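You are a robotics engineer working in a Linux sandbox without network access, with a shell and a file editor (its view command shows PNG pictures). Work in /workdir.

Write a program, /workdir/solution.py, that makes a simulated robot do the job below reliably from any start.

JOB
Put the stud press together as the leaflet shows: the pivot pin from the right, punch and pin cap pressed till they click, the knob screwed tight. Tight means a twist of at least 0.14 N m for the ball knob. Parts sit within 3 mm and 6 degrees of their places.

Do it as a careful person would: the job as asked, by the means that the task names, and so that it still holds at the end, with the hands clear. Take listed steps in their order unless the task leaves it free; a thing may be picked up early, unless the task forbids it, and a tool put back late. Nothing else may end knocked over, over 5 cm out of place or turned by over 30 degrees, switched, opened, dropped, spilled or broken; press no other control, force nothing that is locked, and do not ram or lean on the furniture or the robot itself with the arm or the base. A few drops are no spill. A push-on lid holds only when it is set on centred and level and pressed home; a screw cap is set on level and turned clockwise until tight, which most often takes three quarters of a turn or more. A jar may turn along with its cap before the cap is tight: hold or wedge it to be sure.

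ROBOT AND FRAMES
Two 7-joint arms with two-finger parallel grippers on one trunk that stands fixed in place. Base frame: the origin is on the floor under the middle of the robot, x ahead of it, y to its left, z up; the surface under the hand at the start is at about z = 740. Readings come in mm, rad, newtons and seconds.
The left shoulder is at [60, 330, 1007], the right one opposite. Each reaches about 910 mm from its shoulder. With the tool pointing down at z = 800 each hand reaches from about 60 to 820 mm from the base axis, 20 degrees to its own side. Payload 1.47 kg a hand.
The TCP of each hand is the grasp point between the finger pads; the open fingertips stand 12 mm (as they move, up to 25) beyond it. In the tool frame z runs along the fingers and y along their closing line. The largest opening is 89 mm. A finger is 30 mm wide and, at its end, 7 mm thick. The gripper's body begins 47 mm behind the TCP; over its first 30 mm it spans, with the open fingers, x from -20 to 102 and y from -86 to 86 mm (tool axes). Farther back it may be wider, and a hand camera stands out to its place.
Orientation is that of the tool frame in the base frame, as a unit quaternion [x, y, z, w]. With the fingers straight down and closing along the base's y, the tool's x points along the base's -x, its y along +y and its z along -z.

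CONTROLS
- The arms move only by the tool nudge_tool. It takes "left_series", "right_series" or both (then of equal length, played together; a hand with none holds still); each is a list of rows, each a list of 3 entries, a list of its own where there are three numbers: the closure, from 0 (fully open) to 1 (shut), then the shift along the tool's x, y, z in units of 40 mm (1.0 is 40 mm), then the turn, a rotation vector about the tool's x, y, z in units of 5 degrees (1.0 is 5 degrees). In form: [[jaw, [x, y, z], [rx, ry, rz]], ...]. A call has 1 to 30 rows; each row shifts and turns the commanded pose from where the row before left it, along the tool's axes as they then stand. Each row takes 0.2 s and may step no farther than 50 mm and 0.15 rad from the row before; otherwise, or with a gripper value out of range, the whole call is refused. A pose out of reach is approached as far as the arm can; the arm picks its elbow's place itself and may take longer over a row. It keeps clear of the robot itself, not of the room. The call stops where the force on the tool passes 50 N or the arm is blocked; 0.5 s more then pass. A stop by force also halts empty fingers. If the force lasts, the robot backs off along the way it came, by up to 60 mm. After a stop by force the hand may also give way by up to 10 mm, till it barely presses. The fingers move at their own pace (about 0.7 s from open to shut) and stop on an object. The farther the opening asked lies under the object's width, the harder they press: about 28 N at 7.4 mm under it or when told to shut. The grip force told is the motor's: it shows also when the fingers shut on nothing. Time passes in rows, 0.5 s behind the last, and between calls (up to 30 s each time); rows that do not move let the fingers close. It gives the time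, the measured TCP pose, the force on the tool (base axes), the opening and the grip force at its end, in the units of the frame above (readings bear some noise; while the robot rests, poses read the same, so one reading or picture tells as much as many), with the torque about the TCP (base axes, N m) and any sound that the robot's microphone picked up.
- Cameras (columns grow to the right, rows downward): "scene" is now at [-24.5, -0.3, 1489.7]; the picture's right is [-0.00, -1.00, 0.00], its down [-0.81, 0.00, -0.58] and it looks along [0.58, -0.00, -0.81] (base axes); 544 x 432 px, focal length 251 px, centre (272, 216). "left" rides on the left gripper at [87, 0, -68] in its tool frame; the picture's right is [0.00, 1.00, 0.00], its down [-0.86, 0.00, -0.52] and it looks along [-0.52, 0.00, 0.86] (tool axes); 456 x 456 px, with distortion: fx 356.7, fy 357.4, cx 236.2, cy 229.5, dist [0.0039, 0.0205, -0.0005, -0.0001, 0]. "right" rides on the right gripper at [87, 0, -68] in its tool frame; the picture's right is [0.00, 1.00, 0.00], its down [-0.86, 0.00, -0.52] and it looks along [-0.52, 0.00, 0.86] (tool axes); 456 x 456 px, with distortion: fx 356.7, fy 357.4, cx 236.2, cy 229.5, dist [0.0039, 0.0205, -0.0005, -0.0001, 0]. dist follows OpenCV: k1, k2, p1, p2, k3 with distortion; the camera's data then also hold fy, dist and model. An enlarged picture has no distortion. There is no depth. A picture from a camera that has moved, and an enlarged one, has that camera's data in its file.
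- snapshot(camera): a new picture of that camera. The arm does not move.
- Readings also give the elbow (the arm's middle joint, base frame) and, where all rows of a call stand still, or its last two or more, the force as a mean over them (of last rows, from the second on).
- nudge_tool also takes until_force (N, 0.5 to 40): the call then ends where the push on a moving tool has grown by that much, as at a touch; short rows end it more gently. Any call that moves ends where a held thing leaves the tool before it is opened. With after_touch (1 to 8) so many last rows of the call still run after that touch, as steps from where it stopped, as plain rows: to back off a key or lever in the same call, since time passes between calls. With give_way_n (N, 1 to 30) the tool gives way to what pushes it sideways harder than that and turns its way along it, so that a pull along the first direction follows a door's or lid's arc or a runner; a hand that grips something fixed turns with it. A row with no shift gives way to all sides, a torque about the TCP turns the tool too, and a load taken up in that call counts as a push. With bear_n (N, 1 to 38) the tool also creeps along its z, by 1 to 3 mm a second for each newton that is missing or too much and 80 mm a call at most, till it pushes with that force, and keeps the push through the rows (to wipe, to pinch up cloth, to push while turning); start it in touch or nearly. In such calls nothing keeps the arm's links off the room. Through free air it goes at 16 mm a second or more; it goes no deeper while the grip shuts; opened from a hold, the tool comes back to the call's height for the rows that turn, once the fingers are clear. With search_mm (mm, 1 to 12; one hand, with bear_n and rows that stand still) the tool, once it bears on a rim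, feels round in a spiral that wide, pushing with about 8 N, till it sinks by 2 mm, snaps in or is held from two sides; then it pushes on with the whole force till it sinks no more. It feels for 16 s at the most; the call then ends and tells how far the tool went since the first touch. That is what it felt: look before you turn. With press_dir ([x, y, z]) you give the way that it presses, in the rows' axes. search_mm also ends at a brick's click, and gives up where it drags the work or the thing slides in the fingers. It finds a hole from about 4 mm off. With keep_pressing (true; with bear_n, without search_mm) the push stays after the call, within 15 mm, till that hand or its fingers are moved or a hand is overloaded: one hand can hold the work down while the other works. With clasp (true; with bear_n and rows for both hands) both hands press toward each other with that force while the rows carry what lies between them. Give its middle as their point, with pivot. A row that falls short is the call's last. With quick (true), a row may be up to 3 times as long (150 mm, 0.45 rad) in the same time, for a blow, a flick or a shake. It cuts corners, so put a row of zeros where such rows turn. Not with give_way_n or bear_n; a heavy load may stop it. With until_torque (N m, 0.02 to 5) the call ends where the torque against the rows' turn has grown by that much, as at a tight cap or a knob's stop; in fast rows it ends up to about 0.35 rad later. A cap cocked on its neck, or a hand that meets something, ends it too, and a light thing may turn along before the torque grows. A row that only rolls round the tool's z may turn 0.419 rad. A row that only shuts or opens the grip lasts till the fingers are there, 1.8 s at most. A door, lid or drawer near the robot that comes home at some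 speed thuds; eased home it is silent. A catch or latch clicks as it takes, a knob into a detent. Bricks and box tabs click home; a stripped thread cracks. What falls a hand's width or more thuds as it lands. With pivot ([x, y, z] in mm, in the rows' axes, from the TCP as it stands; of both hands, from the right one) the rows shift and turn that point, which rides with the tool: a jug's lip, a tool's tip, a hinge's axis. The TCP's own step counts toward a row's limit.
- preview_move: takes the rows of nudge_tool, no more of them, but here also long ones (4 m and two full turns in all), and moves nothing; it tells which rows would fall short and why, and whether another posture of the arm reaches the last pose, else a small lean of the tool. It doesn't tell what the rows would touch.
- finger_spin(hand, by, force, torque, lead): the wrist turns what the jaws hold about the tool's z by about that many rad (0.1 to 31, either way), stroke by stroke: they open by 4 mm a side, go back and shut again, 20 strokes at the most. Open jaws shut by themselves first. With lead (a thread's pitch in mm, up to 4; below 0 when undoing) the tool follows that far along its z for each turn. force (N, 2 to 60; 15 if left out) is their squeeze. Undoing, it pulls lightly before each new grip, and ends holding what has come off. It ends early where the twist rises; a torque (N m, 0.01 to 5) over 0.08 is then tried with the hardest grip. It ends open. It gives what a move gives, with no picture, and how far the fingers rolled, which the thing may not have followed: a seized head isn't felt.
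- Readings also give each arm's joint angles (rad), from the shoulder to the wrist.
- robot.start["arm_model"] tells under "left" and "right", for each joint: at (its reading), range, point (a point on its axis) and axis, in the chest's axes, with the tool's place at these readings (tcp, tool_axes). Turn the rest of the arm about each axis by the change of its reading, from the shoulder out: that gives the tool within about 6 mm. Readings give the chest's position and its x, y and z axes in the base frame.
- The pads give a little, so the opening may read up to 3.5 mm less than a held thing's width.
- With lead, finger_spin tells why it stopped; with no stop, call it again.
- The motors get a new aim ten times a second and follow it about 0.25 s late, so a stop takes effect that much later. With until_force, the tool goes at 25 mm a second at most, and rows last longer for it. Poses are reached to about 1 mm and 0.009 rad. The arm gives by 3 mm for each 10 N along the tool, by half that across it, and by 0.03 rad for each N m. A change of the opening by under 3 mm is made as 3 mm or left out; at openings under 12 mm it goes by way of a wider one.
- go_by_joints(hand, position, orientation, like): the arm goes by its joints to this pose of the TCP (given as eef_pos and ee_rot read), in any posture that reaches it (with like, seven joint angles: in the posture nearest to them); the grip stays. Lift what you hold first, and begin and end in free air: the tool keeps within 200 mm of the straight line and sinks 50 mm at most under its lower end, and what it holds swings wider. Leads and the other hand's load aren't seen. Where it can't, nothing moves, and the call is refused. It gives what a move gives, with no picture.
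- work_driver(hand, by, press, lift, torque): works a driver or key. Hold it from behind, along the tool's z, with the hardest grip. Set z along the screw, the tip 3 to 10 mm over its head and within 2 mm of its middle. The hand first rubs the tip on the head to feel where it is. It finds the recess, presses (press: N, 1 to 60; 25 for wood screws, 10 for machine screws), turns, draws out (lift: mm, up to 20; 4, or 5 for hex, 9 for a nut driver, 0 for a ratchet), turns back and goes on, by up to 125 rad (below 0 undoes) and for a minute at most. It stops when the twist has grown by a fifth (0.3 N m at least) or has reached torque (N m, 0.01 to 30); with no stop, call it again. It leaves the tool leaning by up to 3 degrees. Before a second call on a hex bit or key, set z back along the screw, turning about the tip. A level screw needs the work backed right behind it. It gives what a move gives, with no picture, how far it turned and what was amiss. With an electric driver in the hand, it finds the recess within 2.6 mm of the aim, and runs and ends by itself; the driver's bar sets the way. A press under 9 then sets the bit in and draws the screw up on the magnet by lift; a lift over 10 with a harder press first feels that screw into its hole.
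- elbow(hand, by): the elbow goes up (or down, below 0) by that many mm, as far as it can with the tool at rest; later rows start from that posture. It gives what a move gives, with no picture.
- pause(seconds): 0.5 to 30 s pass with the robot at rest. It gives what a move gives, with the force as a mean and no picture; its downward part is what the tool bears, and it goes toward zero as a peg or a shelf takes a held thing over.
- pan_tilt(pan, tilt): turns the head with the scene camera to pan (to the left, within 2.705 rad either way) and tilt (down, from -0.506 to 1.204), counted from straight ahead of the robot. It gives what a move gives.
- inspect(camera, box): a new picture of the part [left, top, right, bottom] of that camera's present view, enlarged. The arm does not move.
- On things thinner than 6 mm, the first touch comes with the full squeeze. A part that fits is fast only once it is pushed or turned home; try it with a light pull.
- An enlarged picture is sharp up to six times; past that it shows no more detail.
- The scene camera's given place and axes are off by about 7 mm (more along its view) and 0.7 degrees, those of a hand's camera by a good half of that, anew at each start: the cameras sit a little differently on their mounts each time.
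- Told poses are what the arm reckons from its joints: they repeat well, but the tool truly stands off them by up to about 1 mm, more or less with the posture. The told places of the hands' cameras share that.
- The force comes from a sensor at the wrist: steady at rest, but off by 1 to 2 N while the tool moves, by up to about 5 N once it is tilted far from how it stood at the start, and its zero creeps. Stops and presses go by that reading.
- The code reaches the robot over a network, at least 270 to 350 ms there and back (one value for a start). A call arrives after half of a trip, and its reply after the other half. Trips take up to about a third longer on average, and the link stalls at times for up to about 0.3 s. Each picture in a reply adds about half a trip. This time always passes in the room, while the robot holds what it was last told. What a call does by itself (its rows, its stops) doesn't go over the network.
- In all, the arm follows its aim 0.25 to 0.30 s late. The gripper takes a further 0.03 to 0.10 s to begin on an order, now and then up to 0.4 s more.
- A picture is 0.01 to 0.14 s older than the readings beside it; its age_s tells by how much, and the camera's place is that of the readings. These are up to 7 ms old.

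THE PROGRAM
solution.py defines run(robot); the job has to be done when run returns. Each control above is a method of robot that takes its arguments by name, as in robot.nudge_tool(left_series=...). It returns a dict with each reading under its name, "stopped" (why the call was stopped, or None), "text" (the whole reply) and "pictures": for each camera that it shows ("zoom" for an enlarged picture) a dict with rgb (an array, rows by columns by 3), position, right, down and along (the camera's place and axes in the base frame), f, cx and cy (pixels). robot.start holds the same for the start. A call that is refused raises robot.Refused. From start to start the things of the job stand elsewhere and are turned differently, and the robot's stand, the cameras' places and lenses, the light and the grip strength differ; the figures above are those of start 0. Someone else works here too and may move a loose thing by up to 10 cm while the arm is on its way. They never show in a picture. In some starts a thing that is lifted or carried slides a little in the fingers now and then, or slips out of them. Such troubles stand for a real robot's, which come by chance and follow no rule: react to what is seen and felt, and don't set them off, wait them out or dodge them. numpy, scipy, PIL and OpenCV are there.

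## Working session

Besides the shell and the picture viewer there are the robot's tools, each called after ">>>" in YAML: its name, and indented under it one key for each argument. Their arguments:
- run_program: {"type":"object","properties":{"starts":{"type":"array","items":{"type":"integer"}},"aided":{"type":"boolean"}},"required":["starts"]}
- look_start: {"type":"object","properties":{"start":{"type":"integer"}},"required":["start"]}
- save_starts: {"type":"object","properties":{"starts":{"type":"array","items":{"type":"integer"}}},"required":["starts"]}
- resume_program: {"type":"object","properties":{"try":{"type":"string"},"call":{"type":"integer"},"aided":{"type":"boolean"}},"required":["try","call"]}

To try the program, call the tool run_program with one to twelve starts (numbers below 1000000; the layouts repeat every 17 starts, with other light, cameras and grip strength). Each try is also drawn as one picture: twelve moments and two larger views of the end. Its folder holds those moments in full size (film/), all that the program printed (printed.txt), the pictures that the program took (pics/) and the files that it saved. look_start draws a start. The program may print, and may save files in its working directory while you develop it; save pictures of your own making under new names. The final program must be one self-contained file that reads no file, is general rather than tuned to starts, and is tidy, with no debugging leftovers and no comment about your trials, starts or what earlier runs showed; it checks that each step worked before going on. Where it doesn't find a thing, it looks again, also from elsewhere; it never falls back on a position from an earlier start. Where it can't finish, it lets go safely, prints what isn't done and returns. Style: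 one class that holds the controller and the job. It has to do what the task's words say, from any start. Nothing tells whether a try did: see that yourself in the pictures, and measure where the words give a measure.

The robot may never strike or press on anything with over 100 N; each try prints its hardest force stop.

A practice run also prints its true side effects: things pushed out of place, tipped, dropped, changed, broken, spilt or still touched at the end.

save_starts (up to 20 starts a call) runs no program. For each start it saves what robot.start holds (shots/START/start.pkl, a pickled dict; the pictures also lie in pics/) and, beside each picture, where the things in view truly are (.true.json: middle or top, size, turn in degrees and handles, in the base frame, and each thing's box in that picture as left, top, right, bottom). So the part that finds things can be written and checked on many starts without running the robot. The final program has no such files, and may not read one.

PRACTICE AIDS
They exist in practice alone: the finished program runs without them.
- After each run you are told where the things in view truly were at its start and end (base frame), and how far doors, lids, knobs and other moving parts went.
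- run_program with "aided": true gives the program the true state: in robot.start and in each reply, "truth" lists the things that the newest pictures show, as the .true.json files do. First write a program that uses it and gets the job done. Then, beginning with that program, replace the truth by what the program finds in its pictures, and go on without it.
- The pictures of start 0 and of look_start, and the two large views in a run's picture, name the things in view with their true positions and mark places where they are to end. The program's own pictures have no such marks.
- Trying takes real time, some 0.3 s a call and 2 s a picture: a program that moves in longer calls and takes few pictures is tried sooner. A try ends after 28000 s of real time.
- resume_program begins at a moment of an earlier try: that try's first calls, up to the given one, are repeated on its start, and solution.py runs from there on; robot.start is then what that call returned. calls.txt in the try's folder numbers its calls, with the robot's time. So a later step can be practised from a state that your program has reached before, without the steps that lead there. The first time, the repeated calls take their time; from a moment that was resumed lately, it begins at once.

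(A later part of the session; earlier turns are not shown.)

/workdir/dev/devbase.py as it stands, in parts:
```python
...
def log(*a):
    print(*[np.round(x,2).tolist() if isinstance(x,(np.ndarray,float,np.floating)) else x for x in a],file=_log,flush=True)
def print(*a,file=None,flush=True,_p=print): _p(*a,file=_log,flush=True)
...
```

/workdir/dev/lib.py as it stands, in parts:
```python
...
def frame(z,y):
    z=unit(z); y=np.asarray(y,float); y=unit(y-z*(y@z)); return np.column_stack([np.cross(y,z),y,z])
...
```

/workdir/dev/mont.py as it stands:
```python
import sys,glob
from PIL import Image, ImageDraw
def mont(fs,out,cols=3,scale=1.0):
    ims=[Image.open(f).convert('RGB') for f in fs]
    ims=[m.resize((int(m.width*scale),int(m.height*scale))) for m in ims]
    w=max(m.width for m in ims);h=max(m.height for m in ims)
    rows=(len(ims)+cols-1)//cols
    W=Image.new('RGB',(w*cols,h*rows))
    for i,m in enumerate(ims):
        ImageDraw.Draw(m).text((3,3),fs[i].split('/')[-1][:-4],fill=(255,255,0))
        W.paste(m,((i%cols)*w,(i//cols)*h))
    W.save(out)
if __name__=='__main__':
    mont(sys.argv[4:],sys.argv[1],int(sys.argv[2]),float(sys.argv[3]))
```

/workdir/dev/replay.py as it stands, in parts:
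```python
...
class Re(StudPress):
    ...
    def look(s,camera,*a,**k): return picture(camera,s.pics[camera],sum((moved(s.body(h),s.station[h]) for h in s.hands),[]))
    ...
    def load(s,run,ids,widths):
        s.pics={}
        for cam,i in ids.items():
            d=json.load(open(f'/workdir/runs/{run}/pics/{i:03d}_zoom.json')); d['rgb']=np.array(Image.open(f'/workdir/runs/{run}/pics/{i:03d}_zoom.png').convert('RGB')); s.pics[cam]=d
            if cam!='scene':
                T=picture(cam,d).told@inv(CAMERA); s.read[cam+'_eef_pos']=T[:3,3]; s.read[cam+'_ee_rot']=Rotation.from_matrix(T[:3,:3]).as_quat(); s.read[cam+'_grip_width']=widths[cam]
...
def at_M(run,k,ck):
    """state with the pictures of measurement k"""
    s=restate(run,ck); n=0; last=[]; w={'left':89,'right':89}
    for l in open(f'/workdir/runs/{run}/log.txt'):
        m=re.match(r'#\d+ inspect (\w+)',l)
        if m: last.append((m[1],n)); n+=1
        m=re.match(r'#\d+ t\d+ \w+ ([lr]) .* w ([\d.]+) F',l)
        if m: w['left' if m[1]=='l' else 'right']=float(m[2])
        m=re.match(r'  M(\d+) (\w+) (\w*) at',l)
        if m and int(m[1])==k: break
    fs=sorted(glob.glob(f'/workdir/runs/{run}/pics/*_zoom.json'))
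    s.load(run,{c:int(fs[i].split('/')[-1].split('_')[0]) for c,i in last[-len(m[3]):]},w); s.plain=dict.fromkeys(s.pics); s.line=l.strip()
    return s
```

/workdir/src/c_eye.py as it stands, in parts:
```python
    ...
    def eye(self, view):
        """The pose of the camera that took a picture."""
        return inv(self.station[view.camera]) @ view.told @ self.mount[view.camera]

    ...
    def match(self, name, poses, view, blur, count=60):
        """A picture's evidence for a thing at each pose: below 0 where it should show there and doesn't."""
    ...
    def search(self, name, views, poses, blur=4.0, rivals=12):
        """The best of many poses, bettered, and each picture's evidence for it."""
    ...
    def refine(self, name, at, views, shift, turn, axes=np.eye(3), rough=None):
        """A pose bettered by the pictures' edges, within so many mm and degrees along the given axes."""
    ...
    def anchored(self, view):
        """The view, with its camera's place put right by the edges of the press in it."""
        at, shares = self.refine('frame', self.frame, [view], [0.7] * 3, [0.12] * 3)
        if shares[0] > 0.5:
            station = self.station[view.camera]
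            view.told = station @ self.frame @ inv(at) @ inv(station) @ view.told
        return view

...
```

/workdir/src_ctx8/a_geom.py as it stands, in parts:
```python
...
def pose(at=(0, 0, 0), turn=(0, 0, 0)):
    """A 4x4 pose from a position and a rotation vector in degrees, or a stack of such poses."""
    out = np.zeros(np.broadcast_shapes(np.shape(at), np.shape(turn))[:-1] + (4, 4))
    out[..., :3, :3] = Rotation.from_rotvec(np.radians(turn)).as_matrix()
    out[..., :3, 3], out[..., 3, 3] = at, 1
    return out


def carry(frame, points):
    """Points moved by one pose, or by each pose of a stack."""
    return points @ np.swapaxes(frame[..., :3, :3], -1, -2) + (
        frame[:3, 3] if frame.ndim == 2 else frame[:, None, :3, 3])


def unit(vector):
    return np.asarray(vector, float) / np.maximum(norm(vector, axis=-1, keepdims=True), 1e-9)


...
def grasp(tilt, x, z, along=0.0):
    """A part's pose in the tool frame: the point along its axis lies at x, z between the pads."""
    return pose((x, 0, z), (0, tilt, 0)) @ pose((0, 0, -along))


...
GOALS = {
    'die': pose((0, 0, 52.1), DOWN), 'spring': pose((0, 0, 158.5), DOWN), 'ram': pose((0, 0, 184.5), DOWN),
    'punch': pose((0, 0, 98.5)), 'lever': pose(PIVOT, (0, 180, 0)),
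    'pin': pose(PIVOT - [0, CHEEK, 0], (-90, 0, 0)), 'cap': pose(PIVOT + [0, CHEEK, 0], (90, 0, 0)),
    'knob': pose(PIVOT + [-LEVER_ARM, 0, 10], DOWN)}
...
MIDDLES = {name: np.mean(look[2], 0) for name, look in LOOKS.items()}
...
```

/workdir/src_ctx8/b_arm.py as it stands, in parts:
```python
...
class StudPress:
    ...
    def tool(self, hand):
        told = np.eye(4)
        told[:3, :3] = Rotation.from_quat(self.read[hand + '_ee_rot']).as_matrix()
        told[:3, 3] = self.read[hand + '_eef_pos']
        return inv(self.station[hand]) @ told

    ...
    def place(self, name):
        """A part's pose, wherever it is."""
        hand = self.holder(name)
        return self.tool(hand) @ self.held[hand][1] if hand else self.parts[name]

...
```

View /tmp/m.png

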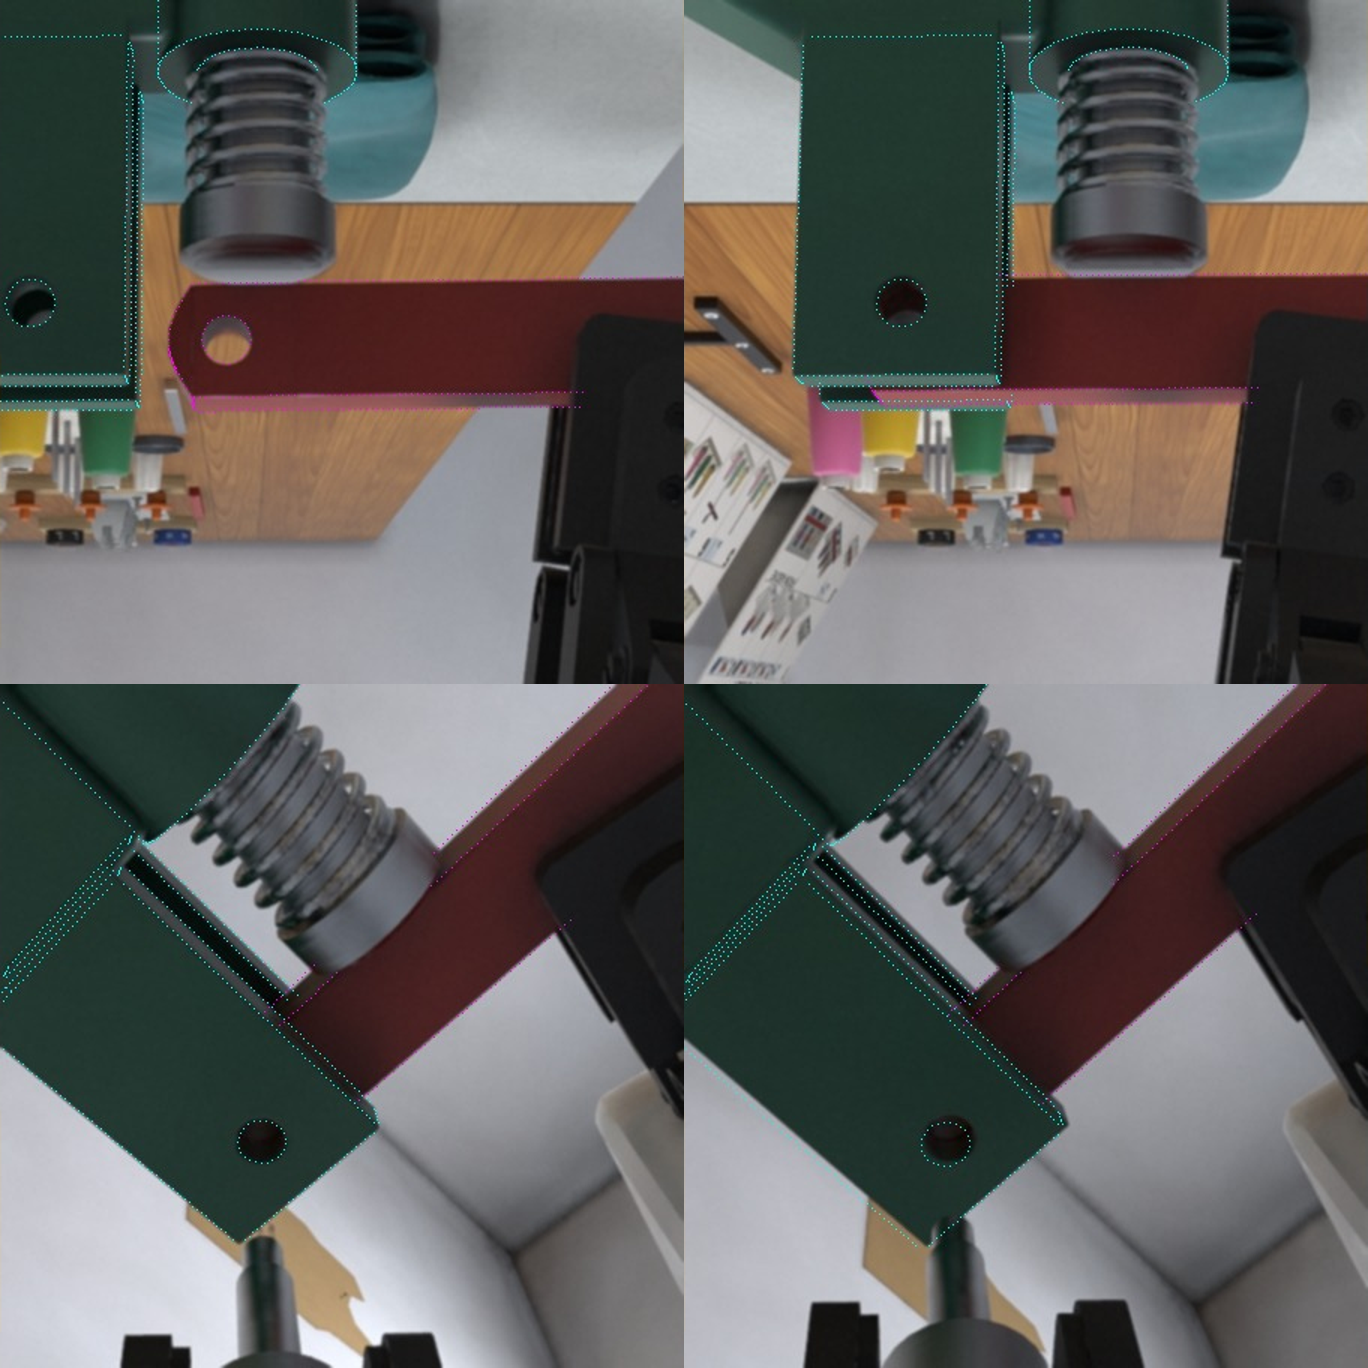

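```bash
cd /workdir && cat > dev/pinstat.py <<'EOF'
import re,sys,glob,numpy as np
for d in sorted(sum((glob.glob(f'/workdir/runs/{p}*') for p in sys.argv[1:]),[])):
    L=open(d+'/log.txt').read().split('\n'); ms=[];pecks=[]; fr=None; started=False
    for l in L:
        m=re.match(r"  M(\d+) frame s at (\[.*?\]).*'true', (\[.*?\])",l)
        if m and not started: fr=np.array(eval(m[2]))-(np.array(eval(m[3]))-[10,0,108])
        m=re.match(r"  M(\d+) pin srl at (\[.*?\]) ax (\[.*?\]) d (\[.*?\]).* ev (\[.*?\]) sh (\[.*?\]) \('true', (\[.*?\]), (\d+)",l)
        if m and not pecks: ms.append((int(m[1]),np.array(eval(m[2]))+13.35*np.array(eval(m[3]))-eval(m[7]),eval(m[4]),eval(m[5]),eval(m[6]))); started=True
        m=re.match(r"#\d+ t\d+ nudge r (\[.*?\]) w (\S+) F (\[.*?\]) \{'until_force': 2.5\}",l)
        if m and started and float(m[2])>10: pecks.append(eval(m[1]))
        if 'CHECKPOINT lever' in l: break
    if len(ms)>1: print(d[-11:],'M%d'%ms[0][0],'err',(ms[1][1]-fr*[1,1,0]).round(1),'d',ms[0][2],ms[1][2],'ev',ms[1][3],'sh',ms[1][4],'pecks',len(pecks),[round(p[1]) for p in pecks[:9]],'end dz',round(pecks[-1][2]-pecks[0][2],1),'dx',round(pecks[-1][0]-pecks[0][0],1))
EOF
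python3 dev/pinstat.py 041 042 043; cd runs/043_start49; python3 ../../dev/mont.py /tmp/m.png 1 1 M41_pin.jpg M56_pin.jpg
```

```text
041_start47 M37 err [ 0.3 -0.4  0.2] d [-0.8, -0.5, -0.9] [-0.2, -0.6, -0.1] ev [0.0, 0.47, 0.11] sh [0.0, 0.71, 0.68] pecks 2 [-42, -40] end dz 0.2 dx -0.1
041_start48 M35 err [0.5 1.  0.5] d [0.1, -2.2, 0.4] [0.1, 0.2, 0.4] ev [-0.01, 0.43, 0.06] sh [0.05, 0.82, 0.65] pecks 2 [-42, -40] end dz -0.1 dx -0.3
041_start53 M35 err [-2.   1.3  0.6] d [-0.5, -0.6, 0.1] [-0.3, -0.2, 1.1] ev [0.01, 0.5, -0.0] sh [0.3, 0.79, 0.0] pecks 25 [-79, -71, -71, -53, -54, -55, -52, -52, -51] end dz 0.9 dx -1.0
041_start56 M36 err [-1.2  1.   0.9] d [-0.2, -0.9, 0.2] [-0.0, 0.4, -0.6] ev [0.06, 0.53, -0.0] sh [0.6, 0.76, 0.0] pecks 17 [-72, -72, -71, -72, -72, -72, -63, -63, -63] end dz -0.1 dx -0.4
041_start58 M37 err [0.6 2.9 3.7] d [-0.6, 2.3, 0.1] [-0.1, 0.0, -0.2] ev [-0.01, 0.38, 0.01] sh [0.3, 0.74, 0.42] pecks 40 [-84, -84, -84, -82, -84, -84, -82, -84, -84] end dz 1.7 dx -0.4
042_start57 M35 err [2.3 2.  1.6] d [-1.6, 2.1, -0.7] [0.3, -1.0, -0.3] ev [0.0, 0.46, 0.0] sh [0.05, 0.8, 0.55] pecks 12 [-72, -72, -72, -67, -61, -48, -50, -46, -48] end dz 0.7 dx 0.0
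042_start59 M39 err [-0.7 -0.6  0.4] d [1.5, -2.0, 0.3] [-0.2, -0.1, -0.5] ev [-0.01, 0.46, 0.14] sh [0.0, 0.81, 0.78] pecks 20 [-61, -61, -60, -62, -61, -60, -61, -57, -55] end dz 0.1 dx -0.4
042_start61 M35 err [-0.3  0.1 -0.2] d [-1.1, -0.2, -0.9] [-0.1, -0.4, -0.7] ev [0.0, 0.42, 0.1] sh [0.2, 0.79, 0.69] pecks 20 [-45, -44, -47, -47, -46, -47, -47, -46, -46] end dz 0.0 dx 0.2
042_start62 M44 err [-0.9 -0.3  0.6] d [0.2, 0.2, -0.6] [-0.1, 0.2, -0.1] ev [0.0, 0.44, 0.12] sh [0.0, 0.74, 0.74] pecks 3 [-73, -62, -42] end dz -0.9 dx 0.3
042_start63 M49 err [-0.2 -0.1  0.7] d [-0.6, -0.2, 0.6] [0.1, -0.3, -0.3] ev [0.01, 0.46, 0.12] sh [0.35, 0.78, 0.73] pecks 3 [-62, -62, -42] end dz 0.0 dx -0.5
043_start45 M38 err [-1.   0.6  0.5] d [-1.2, -0.9, -0.8] [-0.0, 0.1, -0.2] ev [-0.01, 0.48, 0.13] sh [0.05, 0.72, 0.83] pecks 7 [-61, -62, -61, -61, -61, -48, -41] end dz 0.3 dx -0.4
043_start49 M41 err [0.9 2.2 2.1] d [0.3, 1.5, 0.8] [0.0, -0.2, 0.0] ev [-0.0, 0.51, -0.0] sh [0.0, 0.82, 0.44] pecks 170 [-73, -73, -73, -73, -73, -73, -73, -73, -73] end dz 2.7 dx 0.9
043_start62 M36 err [ 0.4 -0.   0.8] d [1.2, 0.4, -0.3] [-0.5, -0.5, -0.5] ev [0.0, 0.52, 0.12] sh [0.0, 0.71, 0.74] pecks 11 [-63, -63, -63, -63, -63, -62, -64, -63, -63] end dz 0.5 dx -0.3
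043_start66 M40 err [1.  0.2 0.6] d [0.6, -0.5, -0.0] [-0.1, 0.5, 0.1] ev [0.0, 0.48, 0.07] sh [0.0, 0.78, 0.54] pecks 8 [-69, -70, -70, -61, -61, -61, -61, -40] end dz 0.7 dx -0.8
043_start67 M37 err [-0.4 -0.5  0.1] d [-0.3, -2.4, -0.3] [-0.4, -0.0, -0.0] ev [0.0, 0.44, 0.13] sh [0.0, 0.78, 0.82] pecks 2 [-40, -40] end dz 0.0 dx 0.0
```

View /tmp/m.png

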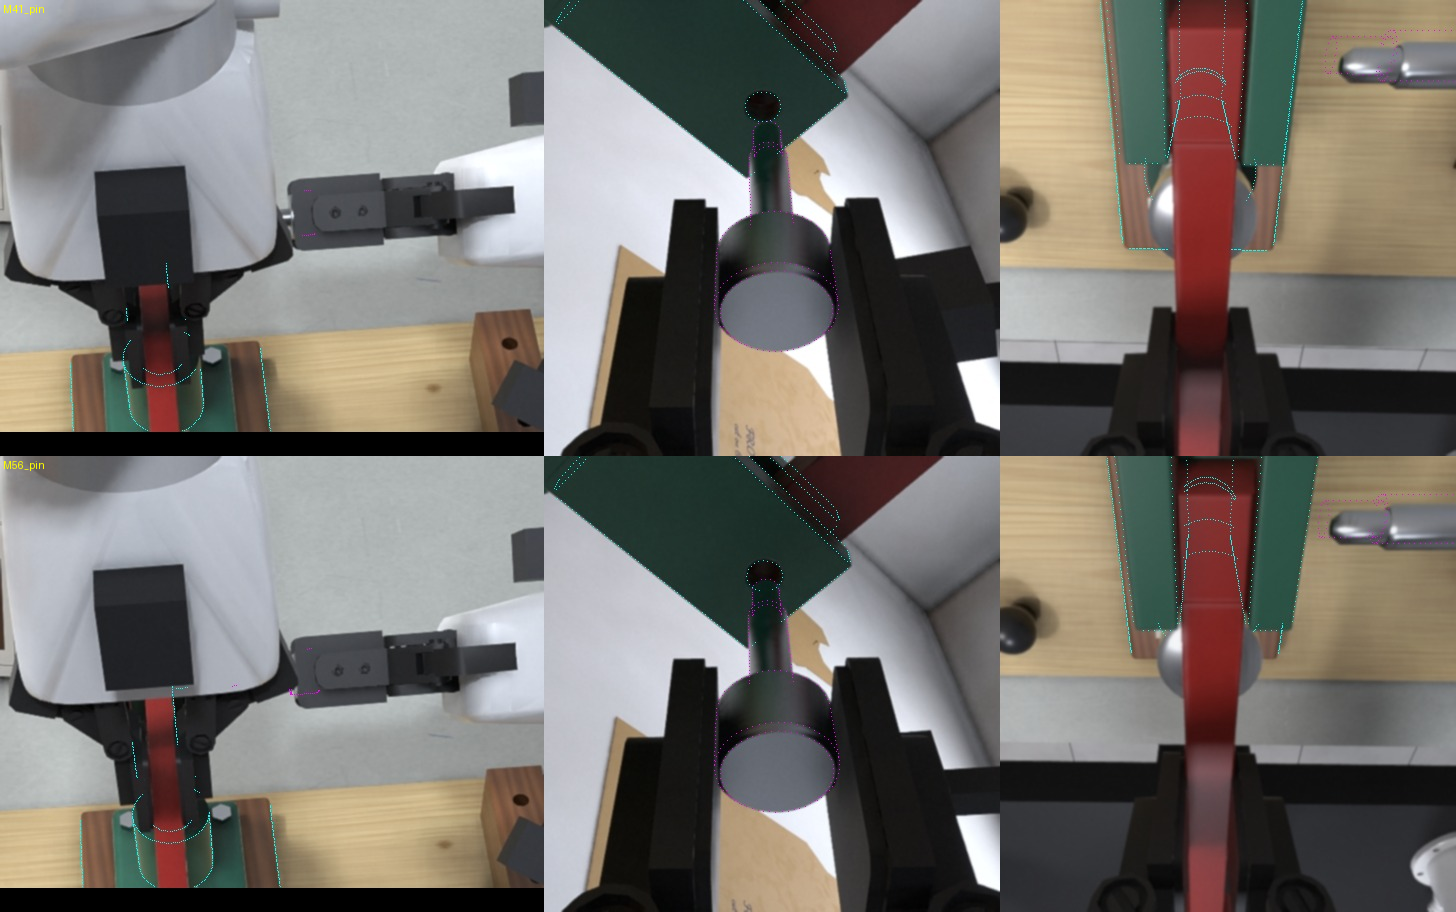

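```bash
cd /workdir && export OMP_NUM_THREADS=1; cat > /tmp/t2.py <<'EOF'
exec(open('/workdir/dev/replay.py').read())
import sys
def setup(run,k):
    s=at_M(run,k,'punch'); L=open(f'/workdir/runs/{run}/log.txt').read().split('\n')
    for l in L:
        m=re.match(r"  M(\d+) frame s at (\[.*?\])",l)
        if m and int(m[1])<k: fr=eval(m[2]); fl=l
    s.parts.pop('pin'); s.parts.pop('lever')
    # frame: refine from all views
    s.frame=pose(fr); V=[s.look(c) for c in s.pics]
    s.frame=s.refine('frame',s.frame,V,[.01,.01,.01],[.01,.01,1])[0]
    s.goals={n:s.frame@g for n,g in GOALS.items()}
    s.held={'left':('lever',inv(s.tool('left'))@s.goals['lever']),'right':('pin',grasp(0,0,26.5))}
    m=re.search(r"'true', (\[.*?\])",s.line); s.true=np.array(eval(m[1]))
    return s
if __name__=='__main__':
  for run,k in (('043_start49',41),('043_start49',55),('041_start58',37),('042_start57',35),('043_start67',37),('043_start66',40),('041_start56',36)):
    s=setup(run,k); at=s.place('pin'); V=[s.anchored(s.look(c)) for c in s.pics]
    print(run,k,'prior mid',at[:3,3]+13.35*at[:3,2],'true',s.true)
    own,sh=s.refine('pin',at,[V[1]],(3,1,3),(1.5,4,1.5),s.tool('right')[:3,:3])
    ray=unit(carry(own,MIDDLES['pin'])-s.eye(V[1])[:3,3]); print('  own mid',own[:3,3]+13.35*own[:3,2],own[:3,2],sh,ray)
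    P=pose(np.arange(-6,6.1,1)[:,None]*ray)@own
    for v in V[1:]: print('  ',v.camera[0],s.match('pin',P,v,0.8).round(2))
EOF
timeout 300 python3 /tmp/t2.py
```

```text
043_start49 41 prior mid [-439.03  -22.38  612.21] true [ 38. -53. 204.]
  own mid [-439.03  -22.38  612.21] [ 0.89 -0.08 -0.44] [0.] [ 0.38 -0.08 -0.92]
   r [-0. -0. -0. -0. -0. -0. -0. -0. -0. -0. -0. -0. -0.]
   l [-0.15 -0.15 -0.15 -0.15 -0.15 -0.15 -0.15 -0.15 -0.15 -0.15 -0.15 -0.15 -0.15]
043_start49 55 prior mid [-38.9   -3.98 184.22] true [ 37. -52. 204.]
  own mid [-38.3   -4.57 184.42] [ 0.01 -0.02 -1.  ] [0.24] [-0.66 -0.05 -0.75]
   r [-0.15 -0.15 -0.15 -0.15 -0.15 -0.15 -0.15 -0.15 -0.15 -0.15 -0.15 -0.15 -0.15]
   l [-0.06 -0.01  0.01  0.01 -0.01 -0.06 -0.1  -0.08 -0.05 -0.04 -0.07 -0.03 -0.04]
041_start58 37 prior mid [ 38.81 -70.21 205.19] true [ 37. -71. 201.]
  own mid [ 38.84 -69.28 205.03] [-0.03  1.   -0.01] [0.64] [0.32 0.77 0.56]
   r [0.31 0.32 0.34 0.35 0.37 0.4  0.41 0.42 0.41 0.42 0.42 0.41 0.38]
   l [-0. -0. -0. -0. -0. -0. -0. -0. -0. -0. -0. -0. -0.]
042_start57 35 prior mid [ 37.12 -50.88 205.28] true [ 35. -52. 203.]
  own mid [ 37.18 -50.22 205.31] [-0.02  1.   -0.01] [0.63] [0.49 0.74 0.45]
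   r [0.13 0.13 0.14 0.15 0.16 0.17 0.16 0.2  0.22 0.22 0.22 0.23 0.23]
   l [-0.   -0.   -0.   -0.   -0.   -0.   -0.   -0.08 -0.08 -0.08 -0.08 -0.08 -0.08]
043_start67 37 prior mid [ 38.34 -51.81 204.78] true [ 38. -54. 204.]
  own mid [ 38.48 -52.23 205.51] [-0.01  1.   -0.  ] [0.76] [0.45 0.76 0.46]
   r [0.38 0.41 0.46 0.5  0.51 0.52 0.52 0.52 0.52 0.52 0.5  0.46 0.43]
   l [-0.01  0.04  0.08  0.1   0.1   0.08  0.02 -0.03 -0.06 -0.07 -0.05 -0.02 -0.01]
043_start66 40 prior mid [ 38.63 -50.8  205.02] true [ 38. -53. 204.]
  own mid [ 38.84 -50.99 205.44] [-0.  1.  0.] [0.76] [0.46 0.77 0.45]
   r [0.37 0.4  0.44 0.44 0.46 0.48 0.48 0.5  0.5  0.49 0.47 0.45 0.41]
   l [-0.   -0.   -0.   -0.   -0.   -0.   -0.08 -0.08 -0.08 -0.08 -0.08 -0.07 -0.04]
041_start56 36 prior mid [ 37.75 -68.49 205.03] true [ 40. -70. 204.]
  own mid [ 37.53 -68.85 205.08] [-0.03  1.    0.01] [0.74] [-0.65  0.74  0.18]
   r [0.42 0.45 0.48 0.49 0.52 0.51 0.52 0.5  0.49 0.47 0.44 0.4  0.37]
   l [-0. -0. -0. -0. -0. -0. -0. -0. -0. -0. -0. -0. -0.]
```

```bash
cd /workdir && export OMP_NUM_THREADS=1; sed -i "s|fs=sorted(glob.glob(f'/workdir/runs/{run}/pics/\*_zoom.json'))|fs=sorted(glob.glob(f'/workdir/runs/{run}/pics/*_zoom.json'),key=lambda f:int(f.split('/')[-1].split('_')[0]))|" dev/replay.py; sed -i "s/for run,k in (.*):/for run,k in (('043_start49',41),('043_start49',42),('043_start49',55),('043_start49',56),('041_start58',38),('042_start57',36),('043_start66',41),('041_start56',37),('041_start53',36)):/" /tmp/t2.py; timeout 300 python3 /tmp/t2.py
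```

```text
043_start49 41 prior mid [ 38.43 -51.65 205.64] true [ 38. -53. 204.]
  own mid [ 38.86 -51.56 205.75] [-0.01  1.    0.02] [0.84] [0.43 0.75 0.5 ]
   r [0.35 0.4  0.44 0.47 0.51 0.53 0.53 0.53 0.52 0.53 0.51 0.49 0.48]
   l [-0.   -0.   -0.   -0.   -0.08 -0.08 -0.08 -0.08 -0.02 -0.04 -0.04 -0.03 -0.03]
043_start49 42 prior mid [ 38.17 -49.39 204.59] true [ 38. -51. 203.]
  own mid [ 38.63 -49.3  204.85] [-0.01  1.    0.  ] [0.83] [0.43 0.76 0.49]
   r [0.33 0.37 0.4  0.45 0.48 0.52 0.54 0.54 0.54 0.53 0.5  0.46 0.44]
   l [-0.07 -0.01  0.04  0.08  0.09  0.08  0.05  0.   -0.04 -0.03 -0.01  0.03  0.03]
043_start49 55 prior mid [ 37.22 -50.62 205.3 ] true [ 37. -52. 204.]
  own mid [ 37.56 -50.68 205.45] [-0.01  1.    0.01] [0.82] [0.42 0.76 0.5 ]
   r [0.37 0.42 0.45 0.48 0.5  0.51 0.52 0.52 0.52 0.5  0.48 0.45 0.43]
   l [-0.   -0.   -0.   -0.   -0.   -0.   -0.08 -0.08 -0.08 -0.08 -0.08 -0.08 -0.05]
043_start49 56 prior mid [ 37.76 -47.76 204.95] true [ 37. -49. 203.]
  own mid [ 37.98 -47.62 204.92] [-0.02  1.    0.  ] [0.82] [0.42 0.76 0.49]
   r [0.35 0.37 0.43 0.47 0.49 0.51 0.5  0.51 0.49 0.48 0.46 0.42 0.4 ]
   l [ 0.03  0.07  0.08  0.08  0.08  0.07  0.05  0.02 -0.02 -0.    0.02  0.02  0.02]
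041_start58 38 prior mid [ 38.97 -53.3  205.3 ] true [ 38. -53. 201.]
  own mid [ 38.78 -53.78 204.59] [0.   1.   0.03] [0.48] [0.32 0.75 0.58]
   r [0.24 0.26 0.27 0.28 0.29 0.29 0.31 0.31 0.32 0.34 0.36 0.37 0.38]
   l [0.02 0.03 0.04 0.06 0.06 0.05 0.05 0.04 0.04 0.04 0.02 0.01 0.02]
042_start57 36 prior mid [ 38.47 -49.41 205.35] true [ 36. -50. 203.]
  own mid [ 38.5  -48.71 205.2 ] [-0.04  1.   -0.03] [0.66] [0.48 0.76 0.45]
   r [0.13 0.14 0.15 0.16 0.18 0.19 0.22 0.23 0.23 0.24 0.23 0.24 0.24]
   l [-0.   -0.   -0.   -0.   -0.08 -0.08 -0.08 -0.08 -0.08 -0.08 -0.02 -0.02 -0.01]
043_start66 41 prior mid [ 38.16 -46.62 204.64] true [ 37. -48. 204.]
  own mid [ 38.4  -46.88 205.19] [-0.01  1.    0.  ] [0.78] [0.45 0.77 0.45]
   r [0.32 0.34 0.38 0.43 0.46 0.48 0.47 0.46 0.46 0.44 0.41 0.42 0.39]
   l [-0.06 -0.01  0.05  0.09  0.09  0.08  0.05  0.03  0.03  0.    0.    0.03  0.01]
041_start56 37 prior mid [ 36.71 -47.5  205.18] true [ 39. -49. 204.]
  own mid [ 36.53 -47.88 205.12] [-0.02  1.    0.01] [0.76] [-0.64  0.75  0.18]
   r [0.49 0.51 0.54 0.55 0.57 0.58 0.56 0.57 0.53 0.51 0.47 0.41 0.38]
   l [-0. -0. -0. -0. -0. -0. -0. -0. -0. -0.  0.  0.  0.]
041_start53 36 prior mid [ 38.04 -48.64 205.28] true [ 40. -50. 205.]
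  own mid [ 37.89 -49.06 205.62] [-0.02  1.    0.  ] [0.8] [-0.64  0.75  0.18]
   r [0.49 0.5  0.53 0.54 0.54 0.55 0.55 0.53 0.5  0.48 0.45 0.41 0.38]
   l [-0. -0. -0. -0. -0. -0. -0. -0. -0.  0.  0.  0.  0.]
```

```bash
cd /workdir && cat > /tmp/t3.py <<'EOF'
import pickle,glob,re,numpy as np,sys
from types import SimpleNamespace
from scipy.spatial.transform import Rotation
np.set_printoptions(precision=1,suppress=True,linewidth=170)
for d in sorted(glob.glob('/workdir/runs/04[123]*')):
    s=pickle.load(open(d+'/s_die.pkl','rb')); S0=s['S0']
    print(d[-11:],*[f"{h[0]} st {s['station'][h][:3,3]-S0[:3,3]} mt {s['mount'][h][:3,3]}" for h in ('left','right','scene')])
EOF
python3 /tmp/t3.py
```

```text
041_start47 l st [-1.9 -0.5  0.1] mt [2.  0.4 0.6] r st [ 0.2 -0.6 -0.5] mt [-4.9  0.9  0.9] s st [ 7.7  4.1 -3.6] mt [-0. -0.  0.]
041_start48 l st [ 0.8 -0.4  0.2] mt [1.  2.4 4.2] r st [ 0.2 -1.2 -0.1] mt [-1.  -1.1  7.2] s st [-2.6 -2.6  6.6] mt [-0.  0.  0.]
041_start53 l st [1.4 0.2 0.1] mt [ 2.1 -1.9 -7. ] r st [ 0.7 -1.5 -0.3] mt [ 2.  -1.7 -1.6] s st [-15.2   1.9   3.3] mt [0. 0. 0.]
041_start56 l st [-1.6 -0.1 -0.3] mt [-0.8 -0.1 -5.9] r st [-0.2  0.8  0. ] mt [ 0.5 -0.7  6. ] s st [-11.5  -8.8  13. ] mt [0. 0. 0.]
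041_start58 l st [ 0.8 -1.   0.6] mt [ 2.3 -0.1  1.4] r st [-0.2  0.5 -0.9] mt [ 1.6 -0.6  0.4] s st [-8.2 -9.7 11.6] mt [-0. -0.  0.]
042_start57 l st [-1.4 -0.7  0.3] mt [-1.3 -2.5  5.8] r st [-0.9  0.8 -0.6] mt [ 3.6 -3.7 -0.7] s st [-4.8  4.7 -6.9] mt [ 0. -0. -0.]
042_start59 l st [1.3 0.4 0.6] mt [ 2.7 -0.6  2.1] r st [ 0.8 -1.2 -0.4] mt [ 2.9 -1.2 -6.2] s st [-4.3  5.8  3. ] mt [-0. -0.  0.]
042_start61 l st [-2.1 -0.  -0.3] mt [-1.5  2.4 -2.3] r st [-0.1 -0.3 -0.7] mt [ 0.6  1.6 -6. ] s st [-0.2 -1.4  3.9] mt [-0. -0.  0.]
042_start62 l st [0.4 1.5 0.3] mt [-3.1  0.4 -7.4] r st [ 1.7  1.6 -1. ] mt [-1.8 -1.8  5.2] s st [ 0.4 -3.5 -0.6] mt [ 0.  0. -0.]
042_start63 l st [-1.   0.1  0.4] mt [-1.  -0.4 -4.9] r st [-0.7  0.  -0.2] mt [ 1.5  0.2 -0.7] s st [-3.7 -4.6  4.7] mt [-0.  0.  0.]
043_start45 l st [-0.8  0.7  0.8] mt [ 1.6 -4.3 -7.8] r st [ 1.1  0.2 -0.2] mt [ 1.  -3.1  2.2] s st [-2.1 -0.9 -4.1] mt [ 0. -0. -0.]
043_start49 l st [-0.8 -1.   0.8] mt [-1.8  4.3  0.7] r st [-0.4  0.2 -0.6] mt [-6.  -1.4  1.9] s st [  1.5   6.1 -11.2] mt [-0.  0. -0.]
043_start62 l st [0.4 1.5 0.1] mt [-3.   0.5 -7.1] r st [ 1.7  1.6 -0.8] mt [-1.7 -1.9  5.1] s st [ 0.6 -3.5 -0.5] mt [ 0.  0. -0.]
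043_start66 l st [-1.   0.6  0.2] mt [-4.2 -3.7 -3.8] r st [ 0.8 -0.3 -0.4] mt [1.6 1.8 1.8] s st [ 1.1 -5.4  1.3] mt [0. 0. 0.]
043_start67 l st [1.  0.3 0.5] mt [ 2.3  1.9 -1.8] r st [-0.3 -1.4 -0.6] mt [-1.3 -0.1 -3.2] s st [ 2.7 11.1 -3.4] mt [-0. -0. -0.]
```

```bash
cd /workdir && grep -n -B12 -A14 "no free way" runs/043_start67/log.txt | grep -v inspect | cut -c1-200; grep -n -B3 -A2 REFUSED runs/043_start67/log.txt | cut -c1-260 | head -24
```

```text
281-#242 t464 nudge r [-12.9, 13.4, 84.0] w 29.0 F [-0.2, 0.2, -0.5]   
282-   idle l [0.2, -1.1, 207.7] moved [-0.1, -0.1, 1.7] F [0.1, -2.4, -3.0]
283-#243 t465 nudge r [-35.1, 35.2, 81.6] w 29.0 F [0.0, 0.3, -0.5]   
284-#244 t466 nudge l [0.1, -0.6, 208.7] w 28.0 F [-0.2, -1.0, -2.7] {'until_force': 4}  stopped in row 1 (left hand): the force on the tool changed by as much as was asked; the commanded pose now lie
285-#245 t468 nudge l [0.1, 0.1, 208.6] w 39.9 F [-0.3, -0.2, 0.3]   
286-#246 t469 nudge l [-0.4, -0.1, 258.0] w 39.9 F [-0.5, 0.0, 0.4]   
290-  M29 punch srl at [-0.4, -0.3, 98.7] ax [-0.013, 0.002, 1.0] d [-0.3, -0.1, 0.2] 0.7 r-f 0.3 ev [-0.02, 0.14, 0.03] sh [0.0, 0.94, 0.42] ('true', [-1.0, -1.0, 96.0], 180)
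291-CHECKPOINT punch 249 647 cpu 137 MB 656
292-#250 t475 go_by l [-76.9, 412.7, 373.8] w 39.9 F [-0.3, 0.1, 0.6]  ('dq', 0.04, [1.5, -1.3, -0.7, 2.0, -0.8, 2.2, -2.4]) 
293:At the lever: no free way for the right arm.
294-#251 t490 nudge r [-67.7, 67.8, 81.4] w 29.0 F [-0.1, 0.5, -0.2] {'until_force': 12}  
295-#252 t492 nudge l [-77.0, 412.1, 418.8] w 39.9 F [-0.2, 0.2, 0.4] {'until_force': 12}  
296-#253 t495 go_by r [15.6, -4.9, 302.8] w 29.0 F [-1.0, 0.2, -0.2]  ('dq', 0.03, [1.5, 0.5, -0.4, 1.6, -0.9, 1.8, 1.3]) 
297-#254 t497 go_by r [63.9, -179.9, 403.4] w 29.0 F [-0.3, 0.2, -0.2]  ('dq', 0.16, [1.4, -0.1, -0.6, 1.8, -0.8, 1.7, 0.2]) 
298-#255 t500 go_by r [71.1, -340.7, 359.7] w 29.0 F [0.1, 0.0, -0.2]  ('dq', 0.0, [1.5, -0.6, -0.9, 1.9, -0.8, 1.6, -1.0]) 
299-#256 t502 go_by r [42.8, -354.2, 193.5] w 29.0 F [-0.3, -0.2, -0.3]  ('dq', 0.02, [1.6, -1.1, -1.3, 2.1, -0.7, 1.5, -2.2]) 
300-#257 t504 go_by r [-76.6, -432.0, 374.2] w 29.0 F [-0.2, -0.1, 0.2]  ('dq', 0.04, [1.5, -1.3, -0.7, 2.0, -0.8, 2.2, -2.4]) 
302-  M30 frame s at [-0.5, -1.1, -0.0] ax [-0.0, 0.0, 1.0] d [-0.4, -0.8, -0.0] 0.0 r-f 0.4 ev [0.33] sh [0.92] ('true', [10.0, -1.0, 108.0], 0)
303-#259 t508 nudge l [-77.0, 412.4, 418.6] w 24.1 F [-0.1, 0.3, 0.4]   
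304-#260 t510 go_by l [-76.8, 412.5, 508.6] w 24.1 F [-0.2, 0.1, 0.5]  ('dq', 0.02, [1.5, -0.9, -0.6, 1.5, -0.7, 2.4, -2.5]) 
305-#261 t512 go_by l [-55.3, 202.7, 495.8] w 24.1 F [-0.2, 0.3, 0.4]  ('dq', 0.04, [1.5, -0.5, -0.7, 1.5, -0.4, 2.0, -1.8]) 
306-#262 t514 go_by l [-49.3, 22.5, 400.3] w 24.1 F [-0.1, 0.1, 0.6]  ('dq', 0.12, [1.4, -0.1, -0.6, 1.6, -0.0, 1.7, -1.0]) 
307-#263 t516 go_by l [-28.9, -90.1, 243.9] w 24.1 F [-0.5, 0.4, 0.6]  ('dq', 0.07, [1.4, 0.3, -0.7, 1.7, 0.3, 1.3, -0.3]) 
113-#100 t195 nudge l [-82.1, 225.2, 32.0] w 25.5 F [-0.3, 0.0, 0.3]   
114-#101 t196 nudge l [-82.4, 225.0, 87.4] w 25.5 F [-0.4, -0.2, -0.0]   
115-#102 t198 go_by l [-83.0, 226.2, 177.5] w 25.5 F [-0.3, -0.3, 0.2]  ('dq', 0.01, [2.1, -0.8, -1.3, 2.3, 2.4, -1.2, -0.9]) 
116:#103 go_by_joints REFUSED it found no way there; nothing moved
117-#103 t200 go_by l [136.7, 128.7, 332.1] w 25.5 F [-0.3, -1.3, 0.5]  ('dq', 0.03, [1.9, -0.6, -1.1, 2.1, 1.8, -0.6, -1.3]) 
118:#104 go_by_joints REFUSED it found no way there; nothing moved
119:#104 go_by_joints REFUSED it found no way there; nothing moved
120:#104 go_by_joints REFUSED it found no way there; nothing moved
121:#104 go_by_joints REFUSED it found no way there; nothing moved
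122-#104 t203 go_by l [163.8, 80.3, 418.6] w 25.5 F [-0.1, -1.6, 0.8]  ('dq', 0.01, [1.8, -0.5, -1.0, 2.1, 1.6, -0.3, -1.4]) 
123-#105 t204 go_by l [154.6, 22.8, 487.9] w 25.5 F [-0.2, -1.6, 1.0]  ('dq', 0.01, [1.7, -0.4, -1.0, 2.0, 1.4, -0.1, -1.6]) 
--
162-#138 t260 nudge l [64.0, 186.0, 150.3] w 18.9 F [-0.4, -0.2, -2.2]   
163-#139 t264 go_by l [64.1, 186.1, 240.8] w 18.9 F [-0.6, -0.1, -1.9]  ('dq', 0.03, [0.8, -0.1, -0.5, 2.1, -0.1, 1.2, -2.2]) 
164-#140 t266 go_by l [-126.9, 20.3, 210.1] w 18.9 F [-0.7, -0.5, -2.1]  ('dq', 0.04, [0.3, 0.1, 0.0, 2.3, 1.0, 1.6, -1.7]) 
165:#141 go_by_joints REFUSED it found no way there; nothing moved
166-#141 t268 go_by l [-111.8, -30.2, 290.1] w 18.9 F [-0.9, -1.6, -1.6]  ('dq', 0.02, [-0.0, 0.2, 0.3, 2.4, 1.5, 1.8, -1.5]) 
167-#142 t270 go_by l [-30.4, 0.0, 369.9] w 18.9 F [-1.0, -2.4, -1.0]  ('dq', 0.02, [-0.3, 0.3, 0.6, 2.5, 2.1, 2.1, -1.2]) 
```

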